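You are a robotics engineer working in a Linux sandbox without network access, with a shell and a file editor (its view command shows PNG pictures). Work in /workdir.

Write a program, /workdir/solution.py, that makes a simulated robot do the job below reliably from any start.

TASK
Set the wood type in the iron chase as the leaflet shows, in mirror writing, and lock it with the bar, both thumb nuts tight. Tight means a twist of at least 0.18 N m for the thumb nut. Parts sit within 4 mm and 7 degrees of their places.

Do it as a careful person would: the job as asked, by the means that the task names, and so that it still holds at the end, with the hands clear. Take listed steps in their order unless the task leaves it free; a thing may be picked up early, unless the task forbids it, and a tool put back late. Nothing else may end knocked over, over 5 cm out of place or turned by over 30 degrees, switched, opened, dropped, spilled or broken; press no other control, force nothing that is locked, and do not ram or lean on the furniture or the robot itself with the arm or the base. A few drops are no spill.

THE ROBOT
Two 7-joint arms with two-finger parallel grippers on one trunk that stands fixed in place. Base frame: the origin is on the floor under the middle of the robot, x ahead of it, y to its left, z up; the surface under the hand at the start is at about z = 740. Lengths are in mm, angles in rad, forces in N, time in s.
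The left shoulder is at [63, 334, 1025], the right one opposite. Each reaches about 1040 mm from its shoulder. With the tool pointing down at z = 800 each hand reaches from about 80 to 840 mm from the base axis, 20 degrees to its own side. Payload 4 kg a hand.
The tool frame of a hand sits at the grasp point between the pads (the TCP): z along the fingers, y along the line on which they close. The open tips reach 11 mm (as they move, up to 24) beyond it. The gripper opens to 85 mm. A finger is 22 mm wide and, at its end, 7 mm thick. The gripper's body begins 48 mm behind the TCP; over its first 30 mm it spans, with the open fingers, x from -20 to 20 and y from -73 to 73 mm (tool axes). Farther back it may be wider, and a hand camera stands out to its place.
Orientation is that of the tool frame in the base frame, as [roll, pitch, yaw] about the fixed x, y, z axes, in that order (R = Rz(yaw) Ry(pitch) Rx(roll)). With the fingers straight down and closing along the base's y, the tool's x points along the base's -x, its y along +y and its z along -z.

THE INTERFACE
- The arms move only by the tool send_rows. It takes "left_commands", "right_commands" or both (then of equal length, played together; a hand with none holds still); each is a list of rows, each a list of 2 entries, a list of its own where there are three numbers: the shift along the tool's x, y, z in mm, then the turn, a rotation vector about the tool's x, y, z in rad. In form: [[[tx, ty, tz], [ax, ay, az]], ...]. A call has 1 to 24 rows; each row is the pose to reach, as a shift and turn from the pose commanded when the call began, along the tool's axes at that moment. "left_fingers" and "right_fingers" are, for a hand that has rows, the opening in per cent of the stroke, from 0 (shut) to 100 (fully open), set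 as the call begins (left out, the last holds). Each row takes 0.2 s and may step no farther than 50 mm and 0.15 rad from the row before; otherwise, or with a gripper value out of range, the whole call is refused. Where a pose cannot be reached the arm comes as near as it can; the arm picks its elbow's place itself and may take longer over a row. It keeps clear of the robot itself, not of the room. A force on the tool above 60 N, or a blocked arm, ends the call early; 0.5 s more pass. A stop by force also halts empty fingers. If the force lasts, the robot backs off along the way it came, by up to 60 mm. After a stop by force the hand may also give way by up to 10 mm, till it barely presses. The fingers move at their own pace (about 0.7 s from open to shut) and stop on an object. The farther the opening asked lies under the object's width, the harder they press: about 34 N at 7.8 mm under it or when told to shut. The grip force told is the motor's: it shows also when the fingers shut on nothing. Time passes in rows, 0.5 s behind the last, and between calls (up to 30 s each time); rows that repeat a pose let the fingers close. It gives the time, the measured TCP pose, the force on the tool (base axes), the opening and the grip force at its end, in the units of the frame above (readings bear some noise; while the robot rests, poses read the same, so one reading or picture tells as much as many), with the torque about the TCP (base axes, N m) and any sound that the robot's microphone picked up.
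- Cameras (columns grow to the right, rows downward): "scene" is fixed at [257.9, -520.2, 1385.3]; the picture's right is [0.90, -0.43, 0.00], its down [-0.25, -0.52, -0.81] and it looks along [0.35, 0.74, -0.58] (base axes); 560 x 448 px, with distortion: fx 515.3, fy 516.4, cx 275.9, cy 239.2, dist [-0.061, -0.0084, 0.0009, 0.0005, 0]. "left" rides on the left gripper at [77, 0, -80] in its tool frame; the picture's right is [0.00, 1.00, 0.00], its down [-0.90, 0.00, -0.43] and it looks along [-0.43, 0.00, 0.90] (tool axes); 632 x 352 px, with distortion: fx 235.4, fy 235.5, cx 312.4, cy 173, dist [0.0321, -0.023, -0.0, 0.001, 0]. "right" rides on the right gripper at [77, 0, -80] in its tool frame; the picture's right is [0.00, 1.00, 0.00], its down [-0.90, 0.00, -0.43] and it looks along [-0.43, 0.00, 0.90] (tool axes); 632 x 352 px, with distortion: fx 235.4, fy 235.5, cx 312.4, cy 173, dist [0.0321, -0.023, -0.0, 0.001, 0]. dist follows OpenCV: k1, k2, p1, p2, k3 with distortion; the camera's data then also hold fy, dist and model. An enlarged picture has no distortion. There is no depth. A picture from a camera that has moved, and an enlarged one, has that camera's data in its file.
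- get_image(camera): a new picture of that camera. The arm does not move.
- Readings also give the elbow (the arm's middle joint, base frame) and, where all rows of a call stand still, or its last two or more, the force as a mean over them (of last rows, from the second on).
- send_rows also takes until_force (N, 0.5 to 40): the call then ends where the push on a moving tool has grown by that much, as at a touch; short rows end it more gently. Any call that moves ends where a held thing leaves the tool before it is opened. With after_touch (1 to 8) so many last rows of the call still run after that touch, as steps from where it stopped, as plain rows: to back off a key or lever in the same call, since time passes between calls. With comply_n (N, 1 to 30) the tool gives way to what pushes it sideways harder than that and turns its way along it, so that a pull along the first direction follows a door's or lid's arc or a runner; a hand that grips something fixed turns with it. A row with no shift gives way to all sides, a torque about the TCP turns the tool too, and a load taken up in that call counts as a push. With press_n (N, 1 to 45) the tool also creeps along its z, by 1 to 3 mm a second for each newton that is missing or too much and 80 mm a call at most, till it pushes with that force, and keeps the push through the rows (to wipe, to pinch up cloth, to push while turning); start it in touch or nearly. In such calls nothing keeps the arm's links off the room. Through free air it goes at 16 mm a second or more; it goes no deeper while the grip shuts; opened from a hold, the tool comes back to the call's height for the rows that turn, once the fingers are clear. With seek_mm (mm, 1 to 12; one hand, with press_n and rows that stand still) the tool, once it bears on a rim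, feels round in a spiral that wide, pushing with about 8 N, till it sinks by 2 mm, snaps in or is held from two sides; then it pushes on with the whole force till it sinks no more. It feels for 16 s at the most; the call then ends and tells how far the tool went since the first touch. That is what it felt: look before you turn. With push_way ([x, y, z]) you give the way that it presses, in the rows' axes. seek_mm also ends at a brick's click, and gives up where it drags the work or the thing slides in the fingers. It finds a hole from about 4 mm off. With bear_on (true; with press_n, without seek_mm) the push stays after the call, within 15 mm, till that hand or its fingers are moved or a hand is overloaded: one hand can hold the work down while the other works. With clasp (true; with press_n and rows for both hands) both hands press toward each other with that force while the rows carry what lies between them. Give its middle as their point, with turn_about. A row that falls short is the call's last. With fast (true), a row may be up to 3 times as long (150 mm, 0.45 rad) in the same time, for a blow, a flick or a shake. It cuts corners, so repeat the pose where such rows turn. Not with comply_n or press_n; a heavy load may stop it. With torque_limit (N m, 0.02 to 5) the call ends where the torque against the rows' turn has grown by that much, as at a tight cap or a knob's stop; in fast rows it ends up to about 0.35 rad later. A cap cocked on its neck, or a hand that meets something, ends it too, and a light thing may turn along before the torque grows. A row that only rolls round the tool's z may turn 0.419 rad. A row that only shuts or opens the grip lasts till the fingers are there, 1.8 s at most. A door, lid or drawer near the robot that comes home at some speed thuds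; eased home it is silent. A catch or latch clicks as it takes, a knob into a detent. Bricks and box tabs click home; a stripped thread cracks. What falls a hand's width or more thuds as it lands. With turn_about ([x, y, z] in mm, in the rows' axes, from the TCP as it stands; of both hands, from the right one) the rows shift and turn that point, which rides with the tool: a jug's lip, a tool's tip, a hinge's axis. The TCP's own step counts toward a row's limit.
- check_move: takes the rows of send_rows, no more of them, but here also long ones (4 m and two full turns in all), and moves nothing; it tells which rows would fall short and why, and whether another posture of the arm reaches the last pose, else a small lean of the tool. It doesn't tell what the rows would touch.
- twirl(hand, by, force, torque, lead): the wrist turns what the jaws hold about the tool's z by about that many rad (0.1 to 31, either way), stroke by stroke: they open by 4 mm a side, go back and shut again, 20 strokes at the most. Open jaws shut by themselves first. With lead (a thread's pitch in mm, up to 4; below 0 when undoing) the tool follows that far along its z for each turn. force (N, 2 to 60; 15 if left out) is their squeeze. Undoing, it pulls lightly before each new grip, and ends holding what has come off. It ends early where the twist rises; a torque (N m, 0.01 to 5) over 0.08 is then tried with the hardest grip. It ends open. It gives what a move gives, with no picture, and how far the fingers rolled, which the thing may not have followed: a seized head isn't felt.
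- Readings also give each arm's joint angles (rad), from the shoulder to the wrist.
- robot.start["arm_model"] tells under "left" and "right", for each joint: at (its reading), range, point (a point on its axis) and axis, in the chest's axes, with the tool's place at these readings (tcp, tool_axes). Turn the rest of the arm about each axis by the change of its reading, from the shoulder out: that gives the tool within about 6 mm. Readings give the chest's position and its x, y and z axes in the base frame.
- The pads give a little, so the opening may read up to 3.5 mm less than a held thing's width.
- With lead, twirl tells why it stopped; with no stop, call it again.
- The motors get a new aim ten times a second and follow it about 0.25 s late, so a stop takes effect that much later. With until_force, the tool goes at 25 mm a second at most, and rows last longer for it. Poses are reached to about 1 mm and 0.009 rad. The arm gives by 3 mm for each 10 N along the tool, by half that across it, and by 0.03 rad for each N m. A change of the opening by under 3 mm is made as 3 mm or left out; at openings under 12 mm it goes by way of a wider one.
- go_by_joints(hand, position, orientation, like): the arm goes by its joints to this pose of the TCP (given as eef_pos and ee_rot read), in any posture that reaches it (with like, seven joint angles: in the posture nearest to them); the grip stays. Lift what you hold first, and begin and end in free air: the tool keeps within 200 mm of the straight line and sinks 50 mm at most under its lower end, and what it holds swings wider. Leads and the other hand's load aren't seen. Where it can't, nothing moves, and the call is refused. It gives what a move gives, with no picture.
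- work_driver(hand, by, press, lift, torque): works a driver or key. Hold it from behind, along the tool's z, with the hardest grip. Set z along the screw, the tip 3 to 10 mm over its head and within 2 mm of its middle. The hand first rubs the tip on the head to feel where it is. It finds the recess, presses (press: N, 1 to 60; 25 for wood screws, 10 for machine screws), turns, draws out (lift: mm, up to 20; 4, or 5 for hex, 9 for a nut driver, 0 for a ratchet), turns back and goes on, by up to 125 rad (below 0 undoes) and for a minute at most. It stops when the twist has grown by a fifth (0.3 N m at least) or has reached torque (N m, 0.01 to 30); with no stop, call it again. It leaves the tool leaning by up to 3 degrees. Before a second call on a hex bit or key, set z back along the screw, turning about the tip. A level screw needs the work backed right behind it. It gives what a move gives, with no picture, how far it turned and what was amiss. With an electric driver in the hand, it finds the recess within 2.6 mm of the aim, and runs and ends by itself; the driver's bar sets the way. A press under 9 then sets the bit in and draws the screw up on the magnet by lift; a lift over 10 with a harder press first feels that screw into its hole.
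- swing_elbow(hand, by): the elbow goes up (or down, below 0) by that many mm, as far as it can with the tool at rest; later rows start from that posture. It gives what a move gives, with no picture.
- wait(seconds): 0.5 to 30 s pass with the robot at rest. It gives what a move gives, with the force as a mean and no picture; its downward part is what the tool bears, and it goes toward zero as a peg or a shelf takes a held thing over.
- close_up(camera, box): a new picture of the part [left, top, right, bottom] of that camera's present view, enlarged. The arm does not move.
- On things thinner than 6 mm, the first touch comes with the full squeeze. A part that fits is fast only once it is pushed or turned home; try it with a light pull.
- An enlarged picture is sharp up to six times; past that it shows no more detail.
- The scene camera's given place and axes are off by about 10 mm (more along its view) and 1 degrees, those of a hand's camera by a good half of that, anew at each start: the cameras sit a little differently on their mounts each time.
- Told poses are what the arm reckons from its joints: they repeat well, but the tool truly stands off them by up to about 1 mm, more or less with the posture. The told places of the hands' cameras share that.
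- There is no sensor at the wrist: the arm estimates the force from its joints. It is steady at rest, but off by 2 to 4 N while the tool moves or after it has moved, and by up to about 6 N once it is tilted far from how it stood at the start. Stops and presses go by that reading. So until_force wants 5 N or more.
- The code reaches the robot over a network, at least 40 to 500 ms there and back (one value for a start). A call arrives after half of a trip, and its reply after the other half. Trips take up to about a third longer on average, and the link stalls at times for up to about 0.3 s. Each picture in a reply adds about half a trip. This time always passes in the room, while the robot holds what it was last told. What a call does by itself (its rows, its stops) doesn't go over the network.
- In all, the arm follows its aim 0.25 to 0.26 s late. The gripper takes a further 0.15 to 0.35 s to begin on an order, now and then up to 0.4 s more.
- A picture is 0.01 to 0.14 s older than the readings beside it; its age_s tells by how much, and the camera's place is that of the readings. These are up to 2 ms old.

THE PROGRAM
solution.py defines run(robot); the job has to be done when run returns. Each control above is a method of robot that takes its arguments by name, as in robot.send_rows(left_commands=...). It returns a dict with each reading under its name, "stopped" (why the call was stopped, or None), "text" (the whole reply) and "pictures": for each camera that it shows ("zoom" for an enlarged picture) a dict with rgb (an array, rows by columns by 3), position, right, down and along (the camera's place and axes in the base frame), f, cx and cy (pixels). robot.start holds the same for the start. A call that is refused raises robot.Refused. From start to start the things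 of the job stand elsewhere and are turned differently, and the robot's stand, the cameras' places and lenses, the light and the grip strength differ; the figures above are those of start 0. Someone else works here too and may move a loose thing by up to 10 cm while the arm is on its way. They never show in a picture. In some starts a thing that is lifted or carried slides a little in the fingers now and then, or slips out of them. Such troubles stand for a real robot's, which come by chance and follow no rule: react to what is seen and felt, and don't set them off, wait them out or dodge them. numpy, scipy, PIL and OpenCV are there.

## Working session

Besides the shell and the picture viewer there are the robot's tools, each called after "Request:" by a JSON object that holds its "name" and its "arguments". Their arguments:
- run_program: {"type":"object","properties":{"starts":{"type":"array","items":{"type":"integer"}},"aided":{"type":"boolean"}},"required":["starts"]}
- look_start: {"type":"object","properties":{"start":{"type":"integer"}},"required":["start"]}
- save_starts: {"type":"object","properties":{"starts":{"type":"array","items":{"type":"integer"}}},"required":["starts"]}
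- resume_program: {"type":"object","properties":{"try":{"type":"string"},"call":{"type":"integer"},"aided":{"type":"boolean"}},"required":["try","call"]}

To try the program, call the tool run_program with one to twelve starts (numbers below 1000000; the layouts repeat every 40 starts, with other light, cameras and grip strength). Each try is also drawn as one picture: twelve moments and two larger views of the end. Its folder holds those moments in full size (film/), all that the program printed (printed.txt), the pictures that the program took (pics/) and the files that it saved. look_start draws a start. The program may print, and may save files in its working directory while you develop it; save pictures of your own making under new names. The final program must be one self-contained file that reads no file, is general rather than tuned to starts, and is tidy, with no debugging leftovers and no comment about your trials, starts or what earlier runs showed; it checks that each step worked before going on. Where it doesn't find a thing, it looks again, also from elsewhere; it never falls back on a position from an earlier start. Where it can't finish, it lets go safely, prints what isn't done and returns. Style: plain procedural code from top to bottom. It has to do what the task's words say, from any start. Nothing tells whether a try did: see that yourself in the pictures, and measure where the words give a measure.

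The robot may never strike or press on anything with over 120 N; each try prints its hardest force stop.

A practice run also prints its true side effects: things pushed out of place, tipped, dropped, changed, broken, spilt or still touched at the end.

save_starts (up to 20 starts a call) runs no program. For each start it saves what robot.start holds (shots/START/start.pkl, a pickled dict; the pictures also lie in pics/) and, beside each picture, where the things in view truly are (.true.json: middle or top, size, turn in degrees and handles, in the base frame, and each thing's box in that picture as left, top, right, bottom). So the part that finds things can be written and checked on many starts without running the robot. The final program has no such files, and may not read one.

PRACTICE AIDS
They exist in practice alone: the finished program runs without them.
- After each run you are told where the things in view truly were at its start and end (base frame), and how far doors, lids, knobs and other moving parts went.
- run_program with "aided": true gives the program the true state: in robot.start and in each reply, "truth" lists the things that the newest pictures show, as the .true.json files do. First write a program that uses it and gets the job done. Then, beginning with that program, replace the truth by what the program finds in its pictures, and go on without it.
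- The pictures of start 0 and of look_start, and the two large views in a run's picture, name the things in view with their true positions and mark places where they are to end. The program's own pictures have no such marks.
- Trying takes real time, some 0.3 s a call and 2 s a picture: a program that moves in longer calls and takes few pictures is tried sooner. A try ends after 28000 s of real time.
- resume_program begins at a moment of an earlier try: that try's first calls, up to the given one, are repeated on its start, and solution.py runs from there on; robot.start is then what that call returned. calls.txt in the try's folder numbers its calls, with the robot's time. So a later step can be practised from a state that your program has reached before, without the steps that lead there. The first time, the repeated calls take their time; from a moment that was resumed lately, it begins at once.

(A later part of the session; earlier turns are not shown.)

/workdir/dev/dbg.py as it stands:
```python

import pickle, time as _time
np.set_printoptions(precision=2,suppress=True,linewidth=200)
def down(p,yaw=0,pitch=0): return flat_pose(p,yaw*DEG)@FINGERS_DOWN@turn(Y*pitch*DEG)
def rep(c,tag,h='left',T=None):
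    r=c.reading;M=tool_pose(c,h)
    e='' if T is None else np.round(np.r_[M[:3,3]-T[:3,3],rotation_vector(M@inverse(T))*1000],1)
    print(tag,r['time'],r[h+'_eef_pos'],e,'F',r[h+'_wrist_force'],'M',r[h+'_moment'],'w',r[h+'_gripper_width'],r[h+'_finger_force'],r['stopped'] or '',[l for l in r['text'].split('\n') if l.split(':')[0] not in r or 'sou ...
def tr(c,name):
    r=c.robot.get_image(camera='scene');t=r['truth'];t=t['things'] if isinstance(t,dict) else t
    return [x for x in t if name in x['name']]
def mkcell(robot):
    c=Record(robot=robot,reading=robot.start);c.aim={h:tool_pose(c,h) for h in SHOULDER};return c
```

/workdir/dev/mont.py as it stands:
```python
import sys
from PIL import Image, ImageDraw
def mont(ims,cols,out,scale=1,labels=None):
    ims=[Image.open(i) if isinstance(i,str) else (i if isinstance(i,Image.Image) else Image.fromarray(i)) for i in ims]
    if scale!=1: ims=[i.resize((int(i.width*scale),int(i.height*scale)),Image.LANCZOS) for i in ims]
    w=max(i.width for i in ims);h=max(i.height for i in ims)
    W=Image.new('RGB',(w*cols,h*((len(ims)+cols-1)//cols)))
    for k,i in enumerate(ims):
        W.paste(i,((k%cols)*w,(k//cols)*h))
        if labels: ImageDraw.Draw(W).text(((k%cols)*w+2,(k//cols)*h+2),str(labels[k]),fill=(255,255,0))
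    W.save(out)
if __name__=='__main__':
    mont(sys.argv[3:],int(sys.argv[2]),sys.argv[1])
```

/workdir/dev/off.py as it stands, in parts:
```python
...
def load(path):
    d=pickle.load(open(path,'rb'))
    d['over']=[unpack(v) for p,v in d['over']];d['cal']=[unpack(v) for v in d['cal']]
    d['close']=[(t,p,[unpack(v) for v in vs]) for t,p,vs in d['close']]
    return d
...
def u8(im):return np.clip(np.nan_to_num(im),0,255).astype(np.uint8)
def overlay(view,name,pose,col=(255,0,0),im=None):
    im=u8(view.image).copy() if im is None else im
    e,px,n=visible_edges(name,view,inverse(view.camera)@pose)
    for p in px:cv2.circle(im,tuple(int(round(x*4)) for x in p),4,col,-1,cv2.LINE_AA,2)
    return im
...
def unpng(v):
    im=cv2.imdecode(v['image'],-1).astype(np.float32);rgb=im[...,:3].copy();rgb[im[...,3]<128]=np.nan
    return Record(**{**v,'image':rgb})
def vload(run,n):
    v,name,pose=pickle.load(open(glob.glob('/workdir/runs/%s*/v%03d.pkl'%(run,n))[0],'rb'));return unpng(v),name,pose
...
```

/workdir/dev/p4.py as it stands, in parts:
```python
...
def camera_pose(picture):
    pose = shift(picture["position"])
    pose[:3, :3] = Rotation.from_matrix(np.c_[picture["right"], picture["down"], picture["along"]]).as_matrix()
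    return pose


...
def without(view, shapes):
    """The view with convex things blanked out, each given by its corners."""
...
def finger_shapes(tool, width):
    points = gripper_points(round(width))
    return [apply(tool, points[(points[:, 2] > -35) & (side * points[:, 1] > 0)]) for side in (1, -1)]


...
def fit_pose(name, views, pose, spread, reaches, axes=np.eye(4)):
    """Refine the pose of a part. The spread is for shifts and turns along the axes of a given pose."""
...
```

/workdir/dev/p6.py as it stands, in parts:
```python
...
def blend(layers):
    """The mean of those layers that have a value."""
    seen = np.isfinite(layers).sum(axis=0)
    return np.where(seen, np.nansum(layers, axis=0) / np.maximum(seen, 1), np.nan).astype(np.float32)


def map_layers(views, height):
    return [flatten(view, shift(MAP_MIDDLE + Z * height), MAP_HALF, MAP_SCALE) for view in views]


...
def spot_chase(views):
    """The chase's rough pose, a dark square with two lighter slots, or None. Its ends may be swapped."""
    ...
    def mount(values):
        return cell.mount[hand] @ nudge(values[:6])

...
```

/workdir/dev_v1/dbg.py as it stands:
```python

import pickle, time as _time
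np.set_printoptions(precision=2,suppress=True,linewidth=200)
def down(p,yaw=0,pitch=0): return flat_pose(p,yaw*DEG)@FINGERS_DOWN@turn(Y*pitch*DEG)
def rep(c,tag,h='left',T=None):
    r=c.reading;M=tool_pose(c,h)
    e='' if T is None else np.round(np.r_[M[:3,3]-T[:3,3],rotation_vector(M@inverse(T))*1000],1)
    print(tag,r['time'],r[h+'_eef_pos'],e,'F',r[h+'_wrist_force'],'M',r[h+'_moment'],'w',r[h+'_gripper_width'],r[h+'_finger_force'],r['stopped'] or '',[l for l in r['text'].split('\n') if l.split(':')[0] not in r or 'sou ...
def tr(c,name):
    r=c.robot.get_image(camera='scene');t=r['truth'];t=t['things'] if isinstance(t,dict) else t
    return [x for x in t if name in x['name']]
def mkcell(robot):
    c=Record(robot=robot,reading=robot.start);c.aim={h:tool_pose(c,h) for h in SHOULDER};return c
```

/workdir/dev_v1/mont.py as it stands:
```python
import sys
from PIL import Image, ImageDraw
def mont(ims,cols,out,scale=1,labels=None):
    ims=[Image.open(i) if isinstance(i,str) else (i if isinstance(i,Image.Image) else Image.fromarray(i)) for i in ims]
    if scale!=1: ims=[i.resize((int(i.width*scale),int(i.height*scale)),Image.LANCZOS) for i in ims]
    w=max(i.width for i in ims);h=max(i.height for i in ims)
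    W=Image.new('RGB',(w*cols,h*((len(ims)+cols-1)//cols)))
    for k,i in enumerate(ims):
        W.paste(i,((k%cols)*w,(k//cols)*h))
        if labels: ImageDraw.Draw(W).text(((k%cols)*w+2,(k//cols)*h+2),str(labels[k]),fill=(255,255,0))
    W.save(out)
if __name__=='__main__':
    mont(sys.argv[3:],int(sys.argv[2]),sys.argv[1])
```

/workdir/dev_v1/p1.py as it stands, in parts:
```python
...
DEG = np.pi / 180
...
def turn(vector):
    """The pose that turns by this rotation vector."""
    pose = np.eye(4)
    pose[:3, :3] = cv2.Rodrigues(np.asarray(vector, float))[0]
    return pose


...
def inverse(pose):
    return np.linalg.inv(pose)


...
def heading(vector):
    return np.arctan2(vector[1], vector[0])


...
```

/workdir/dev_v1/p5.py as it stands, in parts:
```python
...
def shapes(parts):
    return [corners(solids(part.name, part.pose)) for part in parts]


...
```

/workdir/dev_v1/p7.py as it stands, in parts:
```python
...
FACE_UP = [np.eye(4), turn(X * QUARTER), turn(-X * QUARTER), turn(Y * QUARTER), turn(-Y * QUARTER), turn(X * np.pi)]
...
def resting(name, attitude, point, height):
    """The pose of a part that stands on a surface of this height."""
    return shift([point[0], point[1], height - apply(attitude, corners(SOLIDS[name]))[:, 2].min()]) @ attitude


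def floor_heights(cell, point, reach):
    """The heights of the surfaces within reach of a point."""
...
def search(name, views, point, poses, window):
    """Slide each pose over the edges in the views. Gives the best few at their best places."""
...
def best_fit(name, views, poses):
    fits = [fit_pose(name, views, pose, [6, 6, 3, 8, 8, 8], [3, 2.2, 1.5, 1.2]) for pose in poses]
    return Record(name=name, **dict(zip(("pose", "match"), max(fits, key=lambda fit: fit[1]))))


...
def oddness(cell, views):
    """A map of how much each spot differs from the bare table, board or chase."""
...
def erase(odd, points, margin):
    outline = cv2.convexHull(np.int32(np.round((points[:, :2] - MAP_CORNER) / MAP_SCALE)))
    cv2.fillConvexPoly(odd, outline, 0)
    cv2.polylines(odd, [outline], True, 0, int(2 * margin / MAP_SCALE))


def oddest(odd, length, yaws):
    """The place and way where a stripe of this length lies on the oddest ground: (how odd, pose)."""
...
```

Request:
{"name": "run_program", "arguments": {"starts": [10,6,1,8]}}

```text
start 10: the program ran to its end; ended at 1341 s after 686 calls; force stops 0; side effects: none; picture: runs/022_start10/film.png
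truly, at the start (base frame, mm): iron chase middle [699.0, 61.0, 763.0], turned 100.0 degrees; letter t block middle [408.0, 79.0, 752.0], turned 75.0 degrees; letter h block middle [605.0, -83.0, 761.0], turned 150.0 degrees; letter a block middle [655.0, 236.0, 761.0], turned -77.0 degrees; letter n block middle [769.0, 205.0, 761.0], turned 53.0 degrees; letter k block middle [571.0, 129.0, 761.0], turned 141.0 degrees; red leaf block middle [458.0, 207.0, 756.0], turned -68.0 degrees; letter y block middle [428.0, 126.0, 752.0], turned -4.0 degrees; letter o block middle [677.0, -133.0, 761.0], turned -117.0 degrees; letter u block middle [399.0, 193.0, 752.0], turned -170.0 degrees; green leaf block middle [482.0, 163.0, 761.0], turned -129.0 degrees; locking bar middle [607.0, 372.0, 754.0], turned -88.0 degrees; thumb nut middle [502.0, 104.0, 757.0], turned 157.0 degrees; thumb nut middle [392.0, -25.0, 748.0], turned -162.0 degrees; yellow leaf blotter middle [527.0, -263.0, 763.0], turned -90.0 degrees; blue project board middle [625.0, 60.0, 744.0], turned -90.0 degrees
truly, at the end (base frame, mm): iron chase middle [699.0, 60.0, 763.0], turned 99.0 degrees; letter t block middle [666.0, 114.0, 769.0], turned 99.0 degrees; letter h block middle [670.0, 93.0, 769.0], turned -81.0 degrees; letter a block middle [674.0, 70.0, 769.0], turned 99.0 degrees; letter n block middle [677.0, 47.0, 769.0], turned -81.0 degrees; letter k block middle [681.0, 25.0, 769.0], turned 99.0 degrees; red leaf block middle [714.0, 120.0, 769.0], turned 99.0 degrees; letter y block middle [717.0, 97.0, 769.0], turned 99.0 degrees; letter o block middle [721.0, 76.0, 769.0], turned -81.0 degrees; letter u block middle [724.0, 56.0, 769.0], turned 99.0 degrees; green leaf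 block middle [728.0, 34.0, 769.0], turned 99.0 degrees; locking bar middle [708.0, 6.0, 772.0], turned -81.0 degrees; thumb nut middle [775.0, 16.0, 780.0], turned 52.0 degrees; thumb nut middle [641.0, -5.0, 780.0], turned 167.0 degrees; wing nut middle [530.0, -392.0, 758.0], turned 0.0 degrees; yellow leaf blotter middle [527.0, -263.0, 763.0], turned -90.0 degrees
The type is set and locked, both thumb nuts tight.

start 6: the program ran to its end; ended at 965 s after 578 calls; force stops 0; side effects: none; picture: runs/022_start6/film.png
truly, at the start (base frame, mm): iron chase middle [635.0, 60.0, 763.0], turned -90.0 degrees; letter t block middle [725.0, 174.0, 761.0], turned 16.0 degrees; letter h block middle [640.0, -110.0, 761.0], turned -111.0 degrees; letter a block middle [520.0, 140.0, 761.0], turned -107.0 degrees; letter n block middle [750.0, -139.0, 761.0], turned 177.0 degrees; letter k block middle [665.0, 365.0, 752.0], turned -165.0 degrees; red leaf block middle [535.0, 367.0, 752.0], turned 78.0 degrees; letter y block middle [503.0, -135.0, 761.0], turned 58.0 degrees; letter o block middle [418.0, 27.0, 752.0], turned -151.0 degrees; letter u block middle [555.0, 296.0, 756.0], turned -158.0 degrees; green leaf block middle [486.0, -31.0, 761.0], turned 110.0 degrees; locking bar middle [800.0, 179.0, 752.0], turned 179.0 degrees; thumb nut middle [466.0, 102.0, 749.0], turned -174.0 degrees; thumb nut middle [451.0, 151.0, 748.0], turned 4.0 degrees; yellow leaf blotter middle [527.0, -263.0, 763.0], turned -90.0 degrees; blue project board middle [625.0, 60.0, 744.0], turned -90.0 degrees
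truly, at the end (base frame, mm): iron chase middle [635.0, 60.0, 763.0], turned -90.0 degrees; letter t block middle [659.0, 2.0, 769.0], turned -90.0 degrees; letter h block middle [659.0, 23.0, 769.0], turned -90.0 degrees; letter a block middle [659.0, 46.0, 769.0], turned -90.0 degrees; letter n block middle [659.0, 69.0, 769.0], turned -90.0 degrees; letter k block middle [659.0, 92.0, 769.0], turned -91.0 degrees; red leaf block middle [611.0, 4.0, 769.0], turned -90.0 degrees; letter y block middle [611.0, 26.0, 769.0], turned -90.0 degrees; letter o block middle [611.0, 48.0, 769.0], turned -90.0 degrees; letter u block middle [611.0, 68.0, 769.0], turned -90.0 degrees; green leaf block middle [611.0, 90.0, 769.0], turned -90.0 degrees; locking bar middle [420.0, -20.0, 757.0], turned 0.0 degrees; thumb nut middle [466.0, 102.0, 749.0], turned -174.0 degrees; thumb nut middle [451.0, 151.0, 748.0], turned 4.0 degrees; wing nut middle [530.0, -392.0, 758.0], turned 0.0 degrees; yellow leaf blotter middle [527.0, -263.0, 763.0], turned -90.0 degrees
Not finished: a part cannot be found: bar. Not set: bar. Nuts tight: 0 of 2.

start 1: the program ran to its end; ended at 1267 s after 728 calls; force stops 0; side effects: none; picture: runs/022_start1/film.png
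truly, at the start (base frame, mm): iron chase middle [685.0, 160.0, 763.0], turned -90.0 degrees; letter t block middle [727.0, 419.0, 752.0], turned 135.0 degrees; letter h block middle [816.0, 45.0, 761.0], turned 118.0 degrees; letter a block middle [508.0, 408.0, 752.0], turned -33.0 degrees; letter n block middle [583.0, -28.0, 761.0], turned 135.0 degrees; letter k block middle [593.0, 268.0, 761.0], turned 85.0 degrees; red leaf block middle [549.0, 320.0, 761.0], turned -22.0 degrees; letter y block middle [851.0, 165.0, 751.0], turned -9.0 degrees; letter o block middle [824.0, -38.0, 761.0], turned 38.0 degrees; letter u block middle [497.0, 188.0, 752.0], turned -164.0 degrees; green leaf block middle [772.0, -2.0, 761.0], turned 63.0 degrees; locking bar middle [557.0, 160.0, 763.0], turned 0.0 degrees; thumb nut middle [537.0, 44.0, 757.0], turned -67.0 degrees; thumb nut middle [617.0, 356.0, 757.0], turned 26.0 degrees; felt pad middle [577.0, -587.0, 764.0], turned -90.0 degrees; steel washer middle [580.0, -401.0, 760.0], turned -90.0 degrees
truly, at the end (base frame, mm): iron chase middle [684.0, 160.0, 763.0], turned -90.0 degrees; letter t block middle [707.0, 102.0, 769.0], turned -90.0 degrees; letter h block middle [708.0, 123.0, 769.0], turned 90.0 degrees; letter a block middle [708.0, 146.0, 769.0], turned -90.0 degrees; letter n block middle [708.0, 169.0, 769.0], turned 90.0 degrees; letter k block middle [708.0, 192.0, 769.0], turned -90.0 degrees; red leaf block middle [659.0, 103.0, 769.0], turned -90.0 degrees; letter y block middle [659.0, 126.0, 769.0], turned -90.0 degrees; letter o block middle [660.0, 147.0, 769.0], turned 90.0 degrees; letter u block middle [659.0, 168.0, 769.0], turned -90.0 degrees; green leaf block middle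 [659.0, 190.0, 769.0], turned -90.0 degrees; locking bar middle [684.0, 215.0, 772.0], turned -90.0 degrees; thumb nut middle [616.0, 215.0, 780.0], turned 178.0 degrees; thumb nut middle [752.0, 215.0, 780.0], turned -159.0 degrees; yellow leaf blotter middle [577.0, -163.0, 763.0], turned -90.0 degrees
The type is set and locked, both thumb nuts tight.

start 8: the program ran to its end; ended at 1808 s after 1082 calls; force stops 0; side effects: none; picture: runs/022_start8/film.png
truly, at the start (base frame, mm): iron chase middle [635.0, 60.0, 763.0], turned -90.0 degrees; letter t block middle [632.0, -70.0, 761.0], turned -75.0 degrees; letter h block middle [432.0, -82.0, 752.0], turned -148.0 degrees; letter a block middle [417.0, 288.0, 752.0], turned 154.0 degrees; letter n block middle [675.0, -134.0, 761.0], turned -107.0 degrees; letter k block middle [777.0, 344.0, 752.0], turned -76.0 degrees; red leaf block middle [743.0, 293.0, 757.0], turned -133.0 degrees; letter y block middle [447.0, 57.0, 751.0], turned 114.0 degrees; letter o block middle [731.0, -62.0, 761.0], turned 32.0 degrees; letter u block middle [793.0, 26.0, 752.0], turned 1.0 degrees; green leaf block middle [802.0, -37.0, 753.0], turned -109.0 degrees; locking bar middle [636.0, 288.0, 760.0], turned -38.0 degrees; thumb nut middle [766.0, 203.0, 757.0], turned 178.0 degrees; thumb nut middle [518.0, -105.0, 757.0], turned 176.0 degrees; yellow leaf blotter middle [527.0, -263.0, 763.0], turned -90.0 degrees; press lid middle [625.0, -263.0, 767.0], turned -90.0 degrees
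truly, at the end (base frame, mm): iron chase middle [612.0, 34.0, 763.0], turned -90.0 degrees; letter t block middle [637.0, -24.0, 769.0], turned -90.0 degrees; letter h block middle [637.0, -3.0, 769.0], turned -90.0 degrees; letter a block middle [637.0, 20.0, 769.0], turned -90.0 degrees; letter n block middle [637.0, 44.0, 769.0], turned 90.0 degrees; letter k block middle [637.0, 66.0, 769.0], turned -90.0 degrees; red leaf block middle [588.0, -22.0, 769.0], turned -90.0 degrees; letter y block middle [588.0, 1.0, 769.0], turned -90.0 degrees; letter o block middle [588.0, 22.0, 769.0], turned -90.0 degrees; letter u block middle [588.0, 42.0, 769.0], turned -90.0 degrees; green leaf block middle [588.0, 64.0, 769.0], turned -90.0 degrees; locking bar middle [611.0, 90.0, 772.0], turned 90.0 degrees; thumb nut middle [680.0, 90.0, 780.0], turned 84.0 degrees; thumb nut middle [544.0, 90.0, 785.0], turned 114.0 degrees; wing nut middle [530.0, -392.0, 758.0], turned 0.0 degrees; yellow leaf blotter middle [527.0, -263.0, 763.0], turned -90.0 degrees
Not finished: a part cannot be found: nut. Not set: none. Nuts tight: 0 of 2.
```

```bash
cd /workdir; awk '/set_part bar/{p=1} p' runs/022_start6/log.txt | cut -c1-170; echo; grep -v "stroke\| lower \| slide \| pick .* m0.[6-9]\| grip .* m0.[6-9]\|sits .* m0.[5-9]\|note .*True" runs/022_start8/log.txt | cut -c1-190
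```

```text
704 == set_part bar call 410  
704 plan bar bar [797.26 179.22 752.61] ('left', False, 21.6, 42.0, 10)  
711 pick bar left [ 0.32 -0.39 -0.18] m0.45 #57
729 grip bar [-3.49 -0.05  3.75] [-0.05 -0.48 -0.01] m0.45 #58
750 note None False  
777 surveying 453  
790 note None False  
800 note None False  
812 note ('nut', array([466.1, 102.2, 749.9]), 11, 0.8) True  
822 note ('nut', array([451. , 151.6, 748.6]), 0, 0.83) True  
850 surveying 503  
862 note None False  
873 note None False  
884 note ('nut', array([450.7, 151.8, 748.6]), 1, 0.84) True  
895 identify 535 [424. -26. 750.] None  
895 note None False  
906 note ('nut', array([466. , 102.2, 749.8]), 11, 0.82) True  
933 surveying 561  
946 note None False  
960 note ('nut', array([466.1, 102.1, 749.8]), 11, 0.79) True  

0 == learn_bench  call 0  
80 surveying 51  
229 survey ['left', 'right'] [('bar', 0.6), ('N', 0.84), ('O', 0.8), ('T', 0.91), ('nut', 0.8), ('nut', 0.83), ('block', 0.67), ('H', 0.78), ('U', 0.84), ('Y', 0.72), ('K', 0.86), ('A', 0.78
229 == set_part T call 153  
229 plan T T [631.22 -69.57 760.32] ('left', True, 2.2, 20.0, 0)  
245 chase [ 0.24 -0.03  0.  ] -0.02 m0.78 #2
256 == set_part H call 170  
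256 plan H H [430.94 -81.95 751.38] ('left', True, 2.9, 26.0, 0)  
277 chase [0.76 0.05 0.  ] 0.01 m0.74 #6
288 == set_part A call 188  
288 plan A A [416.47 287.74 751.35] ('left', True, 2.5, 26.0, 0)  
309 chase [-0.24  0.61  0.  ] -0.10 m0.87 #10
321 == set_part N call 207  
321 plan N N [ 674.14 -133.65  760.29] ('right', True, 5.4, 26.0, 10)  
330 pick N right [-0.18 -1.33  0.02] m0.21 #12
330 plan N block [800.69 -36.5  752.88] ('left', False, 12.1, 22.0, 20)  
412 surveying 255  
422 plan N N [639.43 -50.06 760.37] ('left', True, 2.8, 26.0, 0)  
448 chase [-0.57 -0.5   0.  ] -0.19 m0.89 #17
460 == set_part K call 281  
460 plan K K [775.52 343.9  750.91] ('left', True, 3.7, 26.0, 0)  
482 chase [0.14 0.19 0.  ] 0.04 m0.87 #21
494 == set_part red leaf call 300  
494 plan red leaf red leaf [742.33 292.19 756.3 ] ('left', True, 2.5, 23.5, 0)  
517 chase [ 0.21 -0.54  0.  ] 0.15 m0.86 #25
528 == set_part Y call 319  
528 plan Y Y [446.96  57.27 751.34] ('right', False, 13.9, 26.0, 40)  
593 plan Y Y [438.5   30.57 751.2 ] ('left', True, 2.9, 26.0, 0)  
608 chase [0.07 0.03 0.  ] 0.07 m0.98 #31
619 == set_part O call 365  
619 plan O O [730.17 -61.61 760.2 ] ('right', True, 5.8, 26.0, 0)  
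641 chase [0.18 1.35 0.  ] -0.18 m0.89 #35
653 == set_part U call 383  
653 plan U U [792.09  26.41 751.26] ('left', True, 5.7, 26.0, 20)  
677 chase [-0.38 -1.46  0.  ] 0.24 m0.83 #39
688 == set_part green leaf call 402  
688 plan green leaf green leaf [433.92 159.32 753.11] ('left', False, 11.3, 23.5, 40)  
742 plan green leaf green leaf [439.67  73.62 751.59] ('left', True, 2.6, 26.0, 0)  
758 chase [-0.03  0.24  0.  ] 0.05 m0.96 #45
772 chase [-0.   -0.12  0.  ] -0.06 m0.80 #47
772 sits T [-0. -0.  0.] [0. 0. 0.] m0.00 #48
772 sits red leaf [-0.37 -0.56  0.01] [0.14 0.04 0.16] m0.18 #56
775 chase [0.25 0.64 0.  ] 0.08 m0.67 #58
780 chase [-0.45 -0.57  0.  ] -0.04 m0.76 #63
780 == set_part bar call 449  
780 plan bar bar [635.06 287.67 758.  ] ('left', True, 3.4, 42.0, 0)  
790 pick bar left [0.58 0.11 0.16] m0.54 #65
809 chase [ 0.   -0.05  0.  ] 0.13 m0.73 #67
819 == set_part nut call 468  
819 plan nut nut [764.82 203.23 757.05] ('left', True, 3.0, 25.6, 10)  
837 chase [-0.71 -0.13  0.  ] -0.08 m0.96 #71
846 start 0.00 23.50 [4.5, -2.6, -7.2]  
851 == set_part nut call 488  
851 plan nut nut [ 517.16 -104.66  757.29] ('left', True, 2.6, 25.6, 0)  
867 chase [-0.35 -0.28  0.  ] 0.03 m0.94 #75
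876 start 0.10 23.50 [0.0, 2.7, 0.2]  
881 == tighten [-55.5  68.   11. ] call 507  
890 see_nut [-0.05 -1.36 -0.18] 0.12 m0.72 
890 turning ('left', 2.6, 0)  
1146 EVENT send_rows stopped in row 16 (left hand): the held thing left the tool; the commanded pose is now the measured one []  
1152 twirl False []  
1162 see_nut [ 0.63 -2.03 -8.25] 1.41 m0.44 
1162 turning ('left', 3.5, 0)  
1218 EVENT send_rows stopped in row 15 (left hand): the held thing left the tool; the commanded pose is now the measured one []  
1224 twirl False []  
1235 see_nut [ 0.13 -2.1  -1.4 ] 3.38 m0.30 
1235 == learn_bench  call 679  
1287 see_nut [ 0.55 -0.51 -0.01] 1.42 m0.08 
1287 == set_part nut call 719  
1315 surveying 738  
1328 plan nut nut [700.9  112.81 779.73] ('left', True, 2.7, 25.6, 0)  
1343 EVENT send_rows stopped in row 5 (left hand): the arm was blocked; the commanded pose is now the measured one []  
1346 EVENT send_rows stopped in row 12 (left hand): the held thing left the tool; the commanded pose is now the measured one []  
1373 surveying 773  
1383 plan nut nut [695.   117.42 779.51] ('left', True, 2.5, 25.6, 0)  
1395 EVENT send_rows stopped in row 5 (left hand): the arm was blocked; the commanded pose is now the measured one []  
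1398 EVENT send_rows stopped in row 11 (left hand): the held thing left the tool; the commanded pose is now the measured one []  
1425 surveying 807  
1434 identify 813 [538.  46. 777.] None  
1434 note None False  
1442 identify 819 [536.   0. 777.] None  
1442 note None False  
1450 identify 825 [538. 102. 777.] None  
1450 note None False  
1457 identify 831 [536. -32. 777.] None  
1457 note None False  
1465 identify 837 [570. 116. 777.] None  
1465 note None False  
1473 identify 843 [532.  74. 759.] None  
1473 note None False  
1480 identify 849 [578. -26. 777.] None  
1480 note None False  
1488 identify 855 [602. 114. 777.] None  
1488 note None False  
1496 identify 861 [536.  24. 777.] None  
1496 note None False  
1506 identify 867 [648. 114. 777.] None  
1506 note None False  
1516 identify 873 [854. 286. 750.] None  
1516 note None False  
1523 identify 879 [680. 114. 777.] None  
1523 note None False  
1555 surveying 900  
1566 identify 907 [536.  -6. 777.] None  
1566 note None False  
1574 identify 913 [536.  38. 777.] None  
1574 note None False  
1583 identify 919 [534. -36. 777.] None  
1583 note None False  
1591 identify 925 [536.  96. 777.] None  
1591 note None False  
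1600 identify 931 [532.  68. 759.] None  
1600 note None False  
1607 identify 937 [576. -20. 777.] None  
1607 note None False  
1615 identify 943 [680. 114. 777.] ('block', 0.4903985546154591)  
1642 identify 959 [560. 114. 777.] None  
1642 note None False  
1649 identify 965 [574.  16. 777.] None  
1649 note None False  
1658 identify 971 [596. 114. 777.] None  
1658 note None False  
1665 identify 977 [534.  16. 759.] None  
1665 note None False  
1673 identify 983 [632. 114. 777.] None  
1673 note None False  
1700 surveying 1002  
1709 identify 1008 [536.  22. 777.] None  
1709 note None False  
1717 identify 1014 [536. -14. 777.] None  
1717 note None False  
1724 identify 1020 [538. 102. 777.] None  
1724 note None False  
1732 identify 1026 [536.  52. 777.] None  
1732 note None False  
1741 identify 1033 [570. 114. 777.] None  
1741 note None False  
1749 identify 1039 [674. 114. 777.] None  
1749 note None False  
1756 identify 1045 [610. 114. 777.] None  
1756 note None False  
1764 identify 1051 [642. 114. 777.] None  
1764 note None False  
1772 identify 1057 [534.  78. 759.] None  
1772 note None False  
1779 identify 1063 [536. -38. 777.] None  
1779 note None False  
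1786 identify 1069 [578. -12. 777.] None  
1786 note None False  
1794 identify 1075 [576.  34. 777.] None  
1794 note None False  
1803 identify 1081 [854. 288. 750.] None  
1803 note None False  
```

```bash
cd /workdir; awk '$1>=885 && $1<=1235' runs/022_start8/log.txt | cut -c1-130; grep -h "twirl\|see_nut\|turning\|start \|EVENT" runs/022_start10/log.txt runs/022_start1/log.txt | cut -c1-130; grep stroke runs/022_start10/log.txt | sed -n '1,3p;17,24p;38,44p' | cut -c1-130
```

```text
890 see_nut [-0.05 -1.36 -0.18] 0.12 m0.72 
890 turning ('left', 2.6, 0)  
894 pick nut left [-0.16 -0.07 -0.02] m0.79 #77
906 stroke 150.00 6.10 [6.3, 1.2, 0.5] [703.9, 116.8, 805.6] 23.50 42.50 False  
922 stroke 150.00 5.68 [3.8, 1.3, -1.1] [702.2, 115.3, 805.2] 23.50 42.90 False  
937 stroke 150.00 5.27 [5.0, 1.2, 0.0] [702.8, 115.7, 804.5] 25.20 42.60 False  
952 stroke 150.00 4.85 [4.7, 2.4, -0.6] [703.1, 115.8, 804.5] 25.20 43.00 False  
966 stroke 150.00 4.43 [2.8, 1.1, -0.9] [703.3, 115.8, 804.3] 23.50 42.80 False  
980 stroke 150.00 4.02 [3.2, 3.1, -1.0] [702.8, 115.4, 803.4] 25.20 42.40 False  
995 stroke 150.00 3.60 [4.4, 0.5, 0.7] [702.6, 115.1, 803.0] 25.20 42.70 False  
1009 stroke 150.00 3.18 [2.8, 0.0, 0.4] [702.5, 115.0, 802.9] 23.50 42.80 False  
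1023 stroke 150.00 2.77 [2.6, 1.3, -0.3] [702.3, 114.8, 802.5] 25.20 42.60 False  
1037 stroke 150.00 2.35 [2.7, 2.7, -0.3] [702.1, 114.5, 801.8] 25.20 42.80 False  
1052 stroke 150.00 1.93 [3.6, 1.4, 0.0] [701.8, 114.4, 801.7] 23.50 42.60 False  
1066 stroke 150.00 1.52 [2.2, 0.7, -0.3] [702.1, 114.5, 801.1] 25.20 42.60 False  
1077 stroke 61.75 1.10 [1.9, -1.3, 0.0] [701.4, 114.1, 801.4] 23.50 42.80 True  
1088 stroke 23.32 0.93 [-1.1, -0.8, -2.5] [702.8, 117.1, 801.4] 23.50 42.40 True  
1095 stroke 36.57 0.84 [-2.8, 0.3, 0.3] [700.0, 118.7, 801.2] 24.00 42.70 True  
1102 stroke 28.17 0.74 [-0.1, 0.6, 0.0] [700.3, 117.3, 800.6] 23.50 42.60 True  
1109 stroke 31.03 0.66 [-2.0, -1.5, 0.5] [699.8, 118.4, 800.4] 23.50 42.70 True  
1115 stroke 30.69 0.57 [-2.1, -0.1, 1.3] [700.0, 118.9, 800.0] 24.00 42.60 True  
1122 stroke 33.21 0.49 [0.2, -0.5, -0.8] [700.4, 119.2, 799.5] 24.50 43.00 True  
1129 stroke 39.31 0.40 [-1.6, 1.0, 0.5] [700.2, 119.4, 797.9] 24.00 42.10 True  
1136 stroke 40.52 0.29 [0.3, 0.9, -0.1] [699.9, 120.3, 797.8] 24.00 42.40 True  
1146 EVENT send_rows stopped in row 16 (left hand): the held thing left the tool; the commanded pose is now the measured one []  
1146 stroke 108.35 0.17 [1.8, 1.1, -1.1] [712.6, 134.1, 797.0] 0.00 34.40 True  
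1152 twirl False []  
1162 see_nut [ 0.63 -2.03 -8.25] 1.41 m0.44 
1162 turning ('left', 3.5, 0)  
1166 pick nut left [-2.68 -0.57  0.16] m0.78 #78
1174 stroke 32.80 1.30 [1.2, -0.7, 0.3] [701.3, 113.7, 800.5] 24.50 43.10 True  
1183 stroke 11.83 1.21 [-0.6, -1.6, -1.5] [703.1, 116.8, 801.4] 24.00 43.00 True  
1191 stroke 37.37 1.13 [-2.7, -0.1, 0.3] [700.1, 118.7, 801.7] 24.00 43.00 True  
1200 stroke 84.52 1.02 [-0.2, -0.3, 2.9] [703.3, 116.4, 801.5] 24.00 42.90 True  
1208 stroke 35.31 0.79 [-0.5, -2.4, -0.9] [700.0, 119.8, 801.8] 24.00 42.60 True  
1218 EVENT send_rows stopped in row 15 (left hand): the held thing left the tool; the commanded pose is now the measured one []  
1218 stroke 105.21 0.69 [0.2, 0.4, -1.7] [713.8, 132.9, 802.3] 0.00 34.40 True  
1224 twirl False []  
1235 see_nut [ 0.13 -2.1  -1.4 ] 3.38 m0.30 
1235 == learn_bench  call 679  
699 start 0.10 25.60 [-2.6, 0.4, -1.6]  
731 start 0.00 23.70 [-4.1, 1.9, -1.2]  
745 see_nut [-1.54 -0.5   0.12] 0.24 m0.80 
745 turning ('left', 2.5, 0)  
1023 EVENT twirl the twist at the wrist rose to the torque asked for []  
1023 twirl the twist at the wrist rose to the torque asked for ['fingers rolled: 0.0']  
1039 see_nut [-1.34 -0.59 -4.84] 1.51 m0.70 
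1047 see_nut [-1.62 -0.9   0.27] 0.66 m0.79 
1047 turning ('left', 3.9, 20)  
1314 EVENT twirl the twist at the wrist rose to the torque asked for []  
1314 twirl the twist at the wrist rose to the torque asked for ['fingers rolled: 0.0']  
1325 see_nut [-1.92 -1.94 -4.63] 0.39 m0.77 
678 start 0.10 23.60 [2.3, -0.3, -6.3]  
706 start 0.10 23.60 [2.5, -4.6, -6.9]  
722 see_nut [-0.12 -0.    0.07] 0.16 m0.71 
722 turning ('left', 2.8, 10)  
982 EVENT twirl the twist at the wrist rose to the torque asked for []  
982 twirl the twist at the wrist rose to the torque asked for ['fingers rolled: 0.0']  
992 see_nut [-0.58 -0.56 -5.  ] 0.60 m0.77 
998 see_nut [-0.65 -0.2  -0.21] 0.11 m0.77 
998 turning ('left', 2.5, 0)  
1238 EVENT twirl the twist at the wrist rose to the torque asked for []  
1238 twirl the twist at the wrist rose to the torque asked for ['fingers rolled: 0.0']  
1254 see_nut [-0.72 -0.51 -5.48] 0.34 m0.76 
761 stroke 150.00 6.34 [-0.4, 3.0, 1.1] [642.1, -4.5, 806.4] 25.60 32.90 False  
775 stroke 150.00 5.93 [0.0, 0.0, 0.1] [641.3, -5.1, 805.6] 23.70 32.60 False  
789 stroke 150.00 5.51 [0.1, 1.4, 3.6] [641.7, -4.4, 805.6] 25.30 32.20 False  
964 stroke 150.00 0.95 [-0.1, 0.3, 1.4] [642.6, -5.3, 800.9] 24.80 33.10 False  
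977 stroke 78.64 0.53 [0.8, 0.4, 1.3] [642.2, -3.7, 800.7] 24.80 33.40 True  
985 stroke 33.13 0.31 [-0.1, -0.3, 2.0] [641.3, -3.1, 800.6] 24.30 32.50 True  
993 stroke 39.08 0.22 [1.0, -0.6, 0.3] [641.3, -2.6, 800.5] 24.30 32.50 True  
1000 stroke 29.20 0.11 [-2.0, 1.7, 1.3] [641.2, -1.3, 800.2] 24.00 32.70 True  
1007 stroke 32.12 0.03 [0.9, 1.7, 1.6] [641.3, -1.8, 800.5] 24.30 32.60 True  
1061 stroke 90.00 6.51 [0.5, 1.7, -0.2] [773.7, 24.5, 805.5] 23.70 33.00 False  
1071 stroke 100.00 6.26 [2.0, 1.4, 0.8] [773.7, 24.1, 805.0] 23.70 32.60 False  
1211 stroke 100.00 2.37 [-3.8, 2.8, 1.1] [774.2, 22.4, 800.8] 23.70 32.40 False  
1222 stroke 100.00 2.09 [-2.2, -1.7, 0.7] [774.3, 22.4, 800.2] 24.00 33.00 False  
1232 stroke 100.00 1.81 [-2.6, -1.4, 0.2] [774.1, 22.2, 800.0] 24.80 33.00 False  
1241 stroke 80.08 1.53 [1.0, -0.8, 0.4] [772.7, 20.5, 799.5] 23.70 32.50 True  
1251 stroke 100.00 1.31 [1.3, 1.5, 1.1] [774.1, 22.2, 799.4] 25.30 32.60 False  
1263 stroke 100.00 1.03 [1.9, -2.0, 0.2] [774.5, 21.3, 798.1] 25.30 32.60 False  
1275 stroke 100.00 0.76 [0.2, 0.7, -2.2] [774.1, 21.9, 797.9] 25.30 32.90 False  
```

```bash
cd /workdir; export OMP_NUM_THREADS=1; ls runs/022_start6/pics | tail -8; cat runs/022_start6/pics/$(ls runs/022_start6/pics | tail -2 | head -1); ls runs/022_start6/pics | wc -l; grep -c close_up runs/022_start6/calls.txt; awk '$1>=418 && $1<=436' runs/022_start6/calls.txt | tr '\n' ';'; python3 - <<'EOF'
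exec(open('/workdir/dev/off.py').read())
for n in ('0507','0679','0719'):
    c=pickle.load(open('/workdir/runs/022_start8/cell%s.pkl'%n,'rb'));print(n,c['chase'][:3,3],heading(c['chase'][:3,0])/DEG)
EOF
```

```text
623_zoom.json
623_zoom.png
626_zoom.json
626_zoom.png
628_zoom.json
628_zoom.png
631_zoom.json
631_zoom.png
{"position": [374.8, 26.2, 926.2], "right": [-0.8578, -0.5139, -0.0021], "down": [-0.4649, 0.774, 0.4298], "along": [-0.2192, 0.3697, -0.9029], "f": 688.0, "cx": 810.9, "cy": 418.2, "age_s": 0.076}358
176
418 723.7 s send_rows;419 724.8 s send_rows;420 728.1 s go_by_joints;421 729.4 s send_rows;422 729.7 s close_up;423 731.7 s send_rows;424 733.6 s send_rows;425 735.7 s send_rows;426 737.0 s send_rows;427 741.6 s send_rows;428 744.2 s go_by_joints;429 745.1 s send_rows;430 745.4 s close_up;431 747.1 s send_rows;432 747.3 s close_up;433 749.1 s send_rows;434 750.1 s send_rows;435 750.3 s close_up;436 754.8 s send_rows;0507 [633.81  61.26 767.  ] -89.78870304167107
0679 [633.81  61.26 767.  ] -89.78870304167107
0719 [633.26  17.9  767.  ] -90.40304490873557
```

```bash
cd /workdir; export OMP_NUM_THREADS=1; cat >> dev/off.py <<'EOF'
import json,os
from PIL import Image
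def cellof(run,n):
    return Record(**pickle.load(open(glob.glob('/workdir/runs/%s/cell%04d.pkl'%(run,n))[0],'rb')))
def pics(run,cell,first,last,hand='left',w=85):
    d='/workdir/runs/'+run
    calls=[int(l.split()[0]) for l in open(d+'/calls.txt') if 'close_up' in l]
    fs=sorted(glob.glob(d+'/pics/*_zoom.png'),key=lambda f:int(os.path.basename(f).split('_')[0]));assert len(fs)==len(calls),(len(fs),len(calls))
    out=[]
    for c,f in zip(calls,fs):
        if first<=c<=last:
            p=json.load(open(f[:-3]+'json'));rgb=np.array(Image.open(f).convert('RGB'))
            tool=camera_pose(p)@inverse(cell.told_mount[hand])
            v=Record(image=cv2.GaussianBlur(rgb.astype(np.float32),(0,0),.7),focus=p['f'],centre=np.array([p['cx'],p['cy']]),tool=tool,camera=tool@cell.mount[hand],call=c)
            out.append(without(v,finger_shapes(tool,w)))
    return out
EOF
python3 - <<'EOF'
exec(open('/workdir/dev/off.py').read())
c=cellof('022_start6',410)
vs=pics('022_start6',c,422,435)
v,name,pose=vload('022_start6',58)
mont([overlay(v,name,pose)]+[u8(v.image) for v in vs[1:]],2,'/tmp/a.png',0.6)
EOF
```

```text
(no output)
```

View /tmp/a.png

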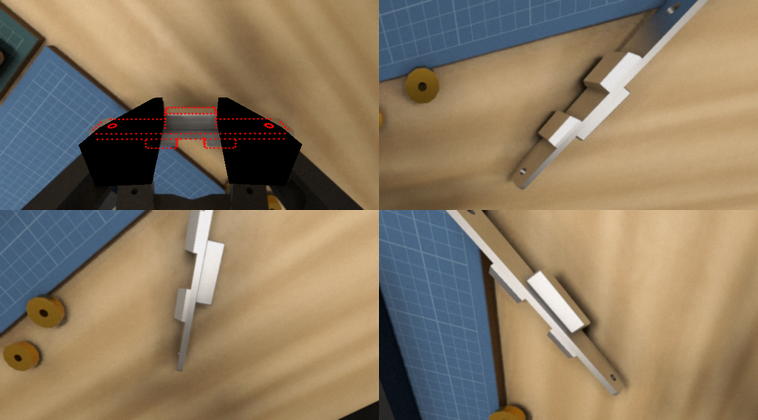

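```bash
cd /workdir; export OMP_NUM_THREADS=1; cat > /tmp/a.py <<'EOF'
exec(open('/workdir/dev/off.py').read())
c=cellof('022_start6',410)
views=pics('022_start6',c,430,435)
point=np.array([420,-20,758.]);along=0
for pitches in ((-9,0,9),(-9,-4,0,4,9)):
    t=time.time()
    poses = [resting("bar", turn(Z * (along + yaw * DEG)) @ turn(Y * pitch * DEG) @ face, point, height)
             for yaw, pitch, face, height in product(range(-9, 10, 3), pitches, FACE_UP[:3], floor_heights(c, point, 80))]
    S=search("bar", views, point, poses, 25)
    for p in S:
        b=best_fit("bar",views,[p]);print(np.round(p[:3,3]),np.round(b.pose[:3,3],1),np.round(b.pose[:3,0],2),np.round(b.pose[:3,2],2),round(b.match,2))
    print(time.time()-t)
b=best_fit("bar",views,S)
ims=[overlay(v,'bar',b.pose) for v in views]
c=cellof('022_start8',679)
vs=pics('022_start8',c,680,716);print([v.call for v in vs])
over,cal=vs[:9],vs[9:15]
m=u8(blend(map_layers(over,767)))
ims.append(m[:350])
mont(ims,2,'/tmp/a.png',0.7)
p=spot_chase(over);print(p[:3,3],heading(p[:3,0])/DEG)
for q in (p,c.chase):
    for e in ('outside',):
        print(fit_pose(e,cal,q,[20,20,0,0,0,3],[16,10,6,3,1.5,1])[1])
EOF
python3 /tmp/a.py
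```

```text
[407. -20. 757.] [406.7 -20.  756.4] [ 0.97 -0.17 -0.15] [0.16 0.   0.99] 0.09
[409. -25. 766.] [408.7 -24.8 765. ] [ 0.98 -0.16 -0.14] [ 0.14 -0.03  0.99] 0.09
[420.   2. 757.] [420.8   1.4 756.8] [ 0.97 -0.17  0.15] [-0.15  0.06  0.99] 0.09
[422. -16. 757.] [421.9 -16.  756.6] [ 0.98 -0.1   0.17] [-0.17  0.02  0.99] 0.09
[436.  -3. 765.] [436.   -3.1 763.7] [ 0.98 -0.11  0.15] [-0.11 -0.99 -0.02] 0.11
0.3791525363922119
[407. -20. 757.] [406.7 -20.  756.4] [ 0.97 -0.17 -0.15] [0.16 0.   0.99] 0.09
[409. -25. 766.] [408.7 -24.8 765. ] [ 0.98 -0.16 -0.14] [ 0.14 -0.03  0.99] 0.09
[439.   0. 767.] [438.4  -0.2 765.7] [ 0.99 -0.16  0.07] [-0.16 -0.99  0.02] 0.1
[420.   2. 757.] [420.8   1.4 756.8] [ 0.97 -0.17  0.15] [-0.15  0.06  0.99] 0.09
[437.  -3. 758.] [437.   -3.  758.6] [ 0.99 -0.16  0.07] [-0.16 -0.99  0.01] 0.11
0.5286126136779785
[682, 685, 688, 690, 692, 694, 696, 698, 700, 702, 704, 706, 708, 710, 712, 715]
[632.  16. 767.] 87.0
0.29778364491069337
0.4594098803879475
```

View /tmp/a.png

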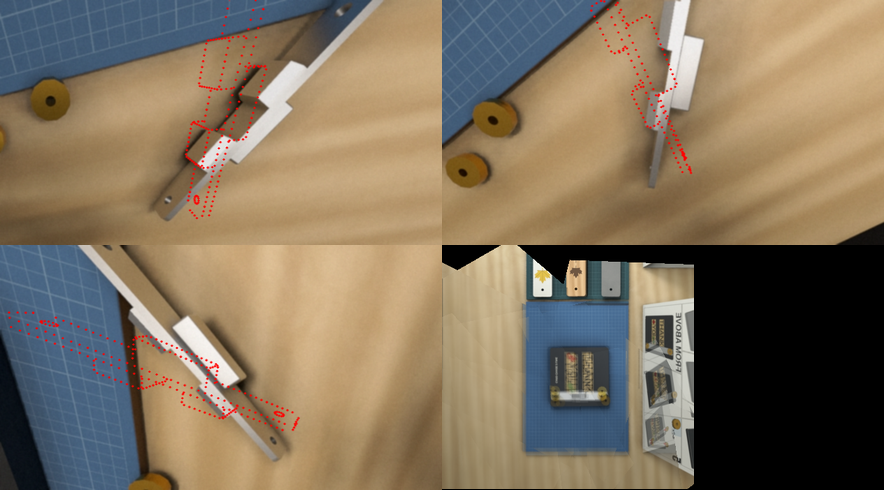

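```bash
cd /workdir; export OMP_NUM_THREADS=1; cat > /tmp/a.py <<'EOF'
exec(open('/workdir/dev/off.py').read())
c=cellof('022_start6',410)
views=pics('022_start6',c,430,435)
point=np.array([420,-20,758.]);along=0
t=time.time()
poses = [resting("bar", turn(Z * (along + yaw * DEG)) @ turn(Y * pitch * DEG) @ face, point, height)
         for yaw, pitch, face, height in product(range(0, 180, 3), (-9,-4,0,4,9), FACE_UP[:3], floor_heights(c, point, 80))]
S=search("bar", views, point, poses, 25)
for p in S:
    b=best_fit("bar",views,[p]);print(np.round(p[:3,3]),np.round(b.pose[:3,3],1),np.round(b.pose[:3,0],2),np.round(b.pose[:3,2],2),round(b.match,2))
print(time.time()-t)
b=best_fit("bar",views,S)
ims=[overlay(v,'bar',b.pose) for v in views]
st,vs=pickle.load(open('/workdir/runs/022_start6/survey0453.pkl','rb'));c=Record(**st);vs=[unpng(v) for v in vs]
odd=oddness(c,vs)
for shape in shapes(c.parts): erase(odd, shape, 9)
s,p=oddest(odd,150,np.arange(0,180,3)*DEG);print(s,p[:3,3],heading(p[:3,0])/DEG)
ims+=[u8(blend(map_layers(vs,755)))[:300],u8(np.dstack([odd*700]*3))[:300]]
mont(ims,3,'/tmp/a.png',0.7)
EOF
python3 /tmp/a.py
```

```text
[422. -18. 758.] [422.3 -17.8 757.1] [-0.72  0.7  -0.06] [-0.69 -0.72 -0.06] 0.42
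[422. -19. 752.] [421.8 -18.2 752.5] [-0.72  0.7   0.02] [-0.7  -0.72  0.01] 0.3
[422. -17. 758.] [422.3 -17.7 757.2] [-0.72  0.69 -0.06] [-0.69 -0.72 -0.05] 0.42
[422. -17. 758.] [422.4 -17.  757.2] [-0.73  0.68  0.02] [-0.68 -0.73 -0.05] 0.27
[423. -16. 752.] [423.2 -16.2 754.1] [-0.74  0.67 -0.  ] [-0.67 -0.74 -0.03] 0.29
3.552765130996704
0.2358199656009674 [422. -16. 755.] 135.0
```

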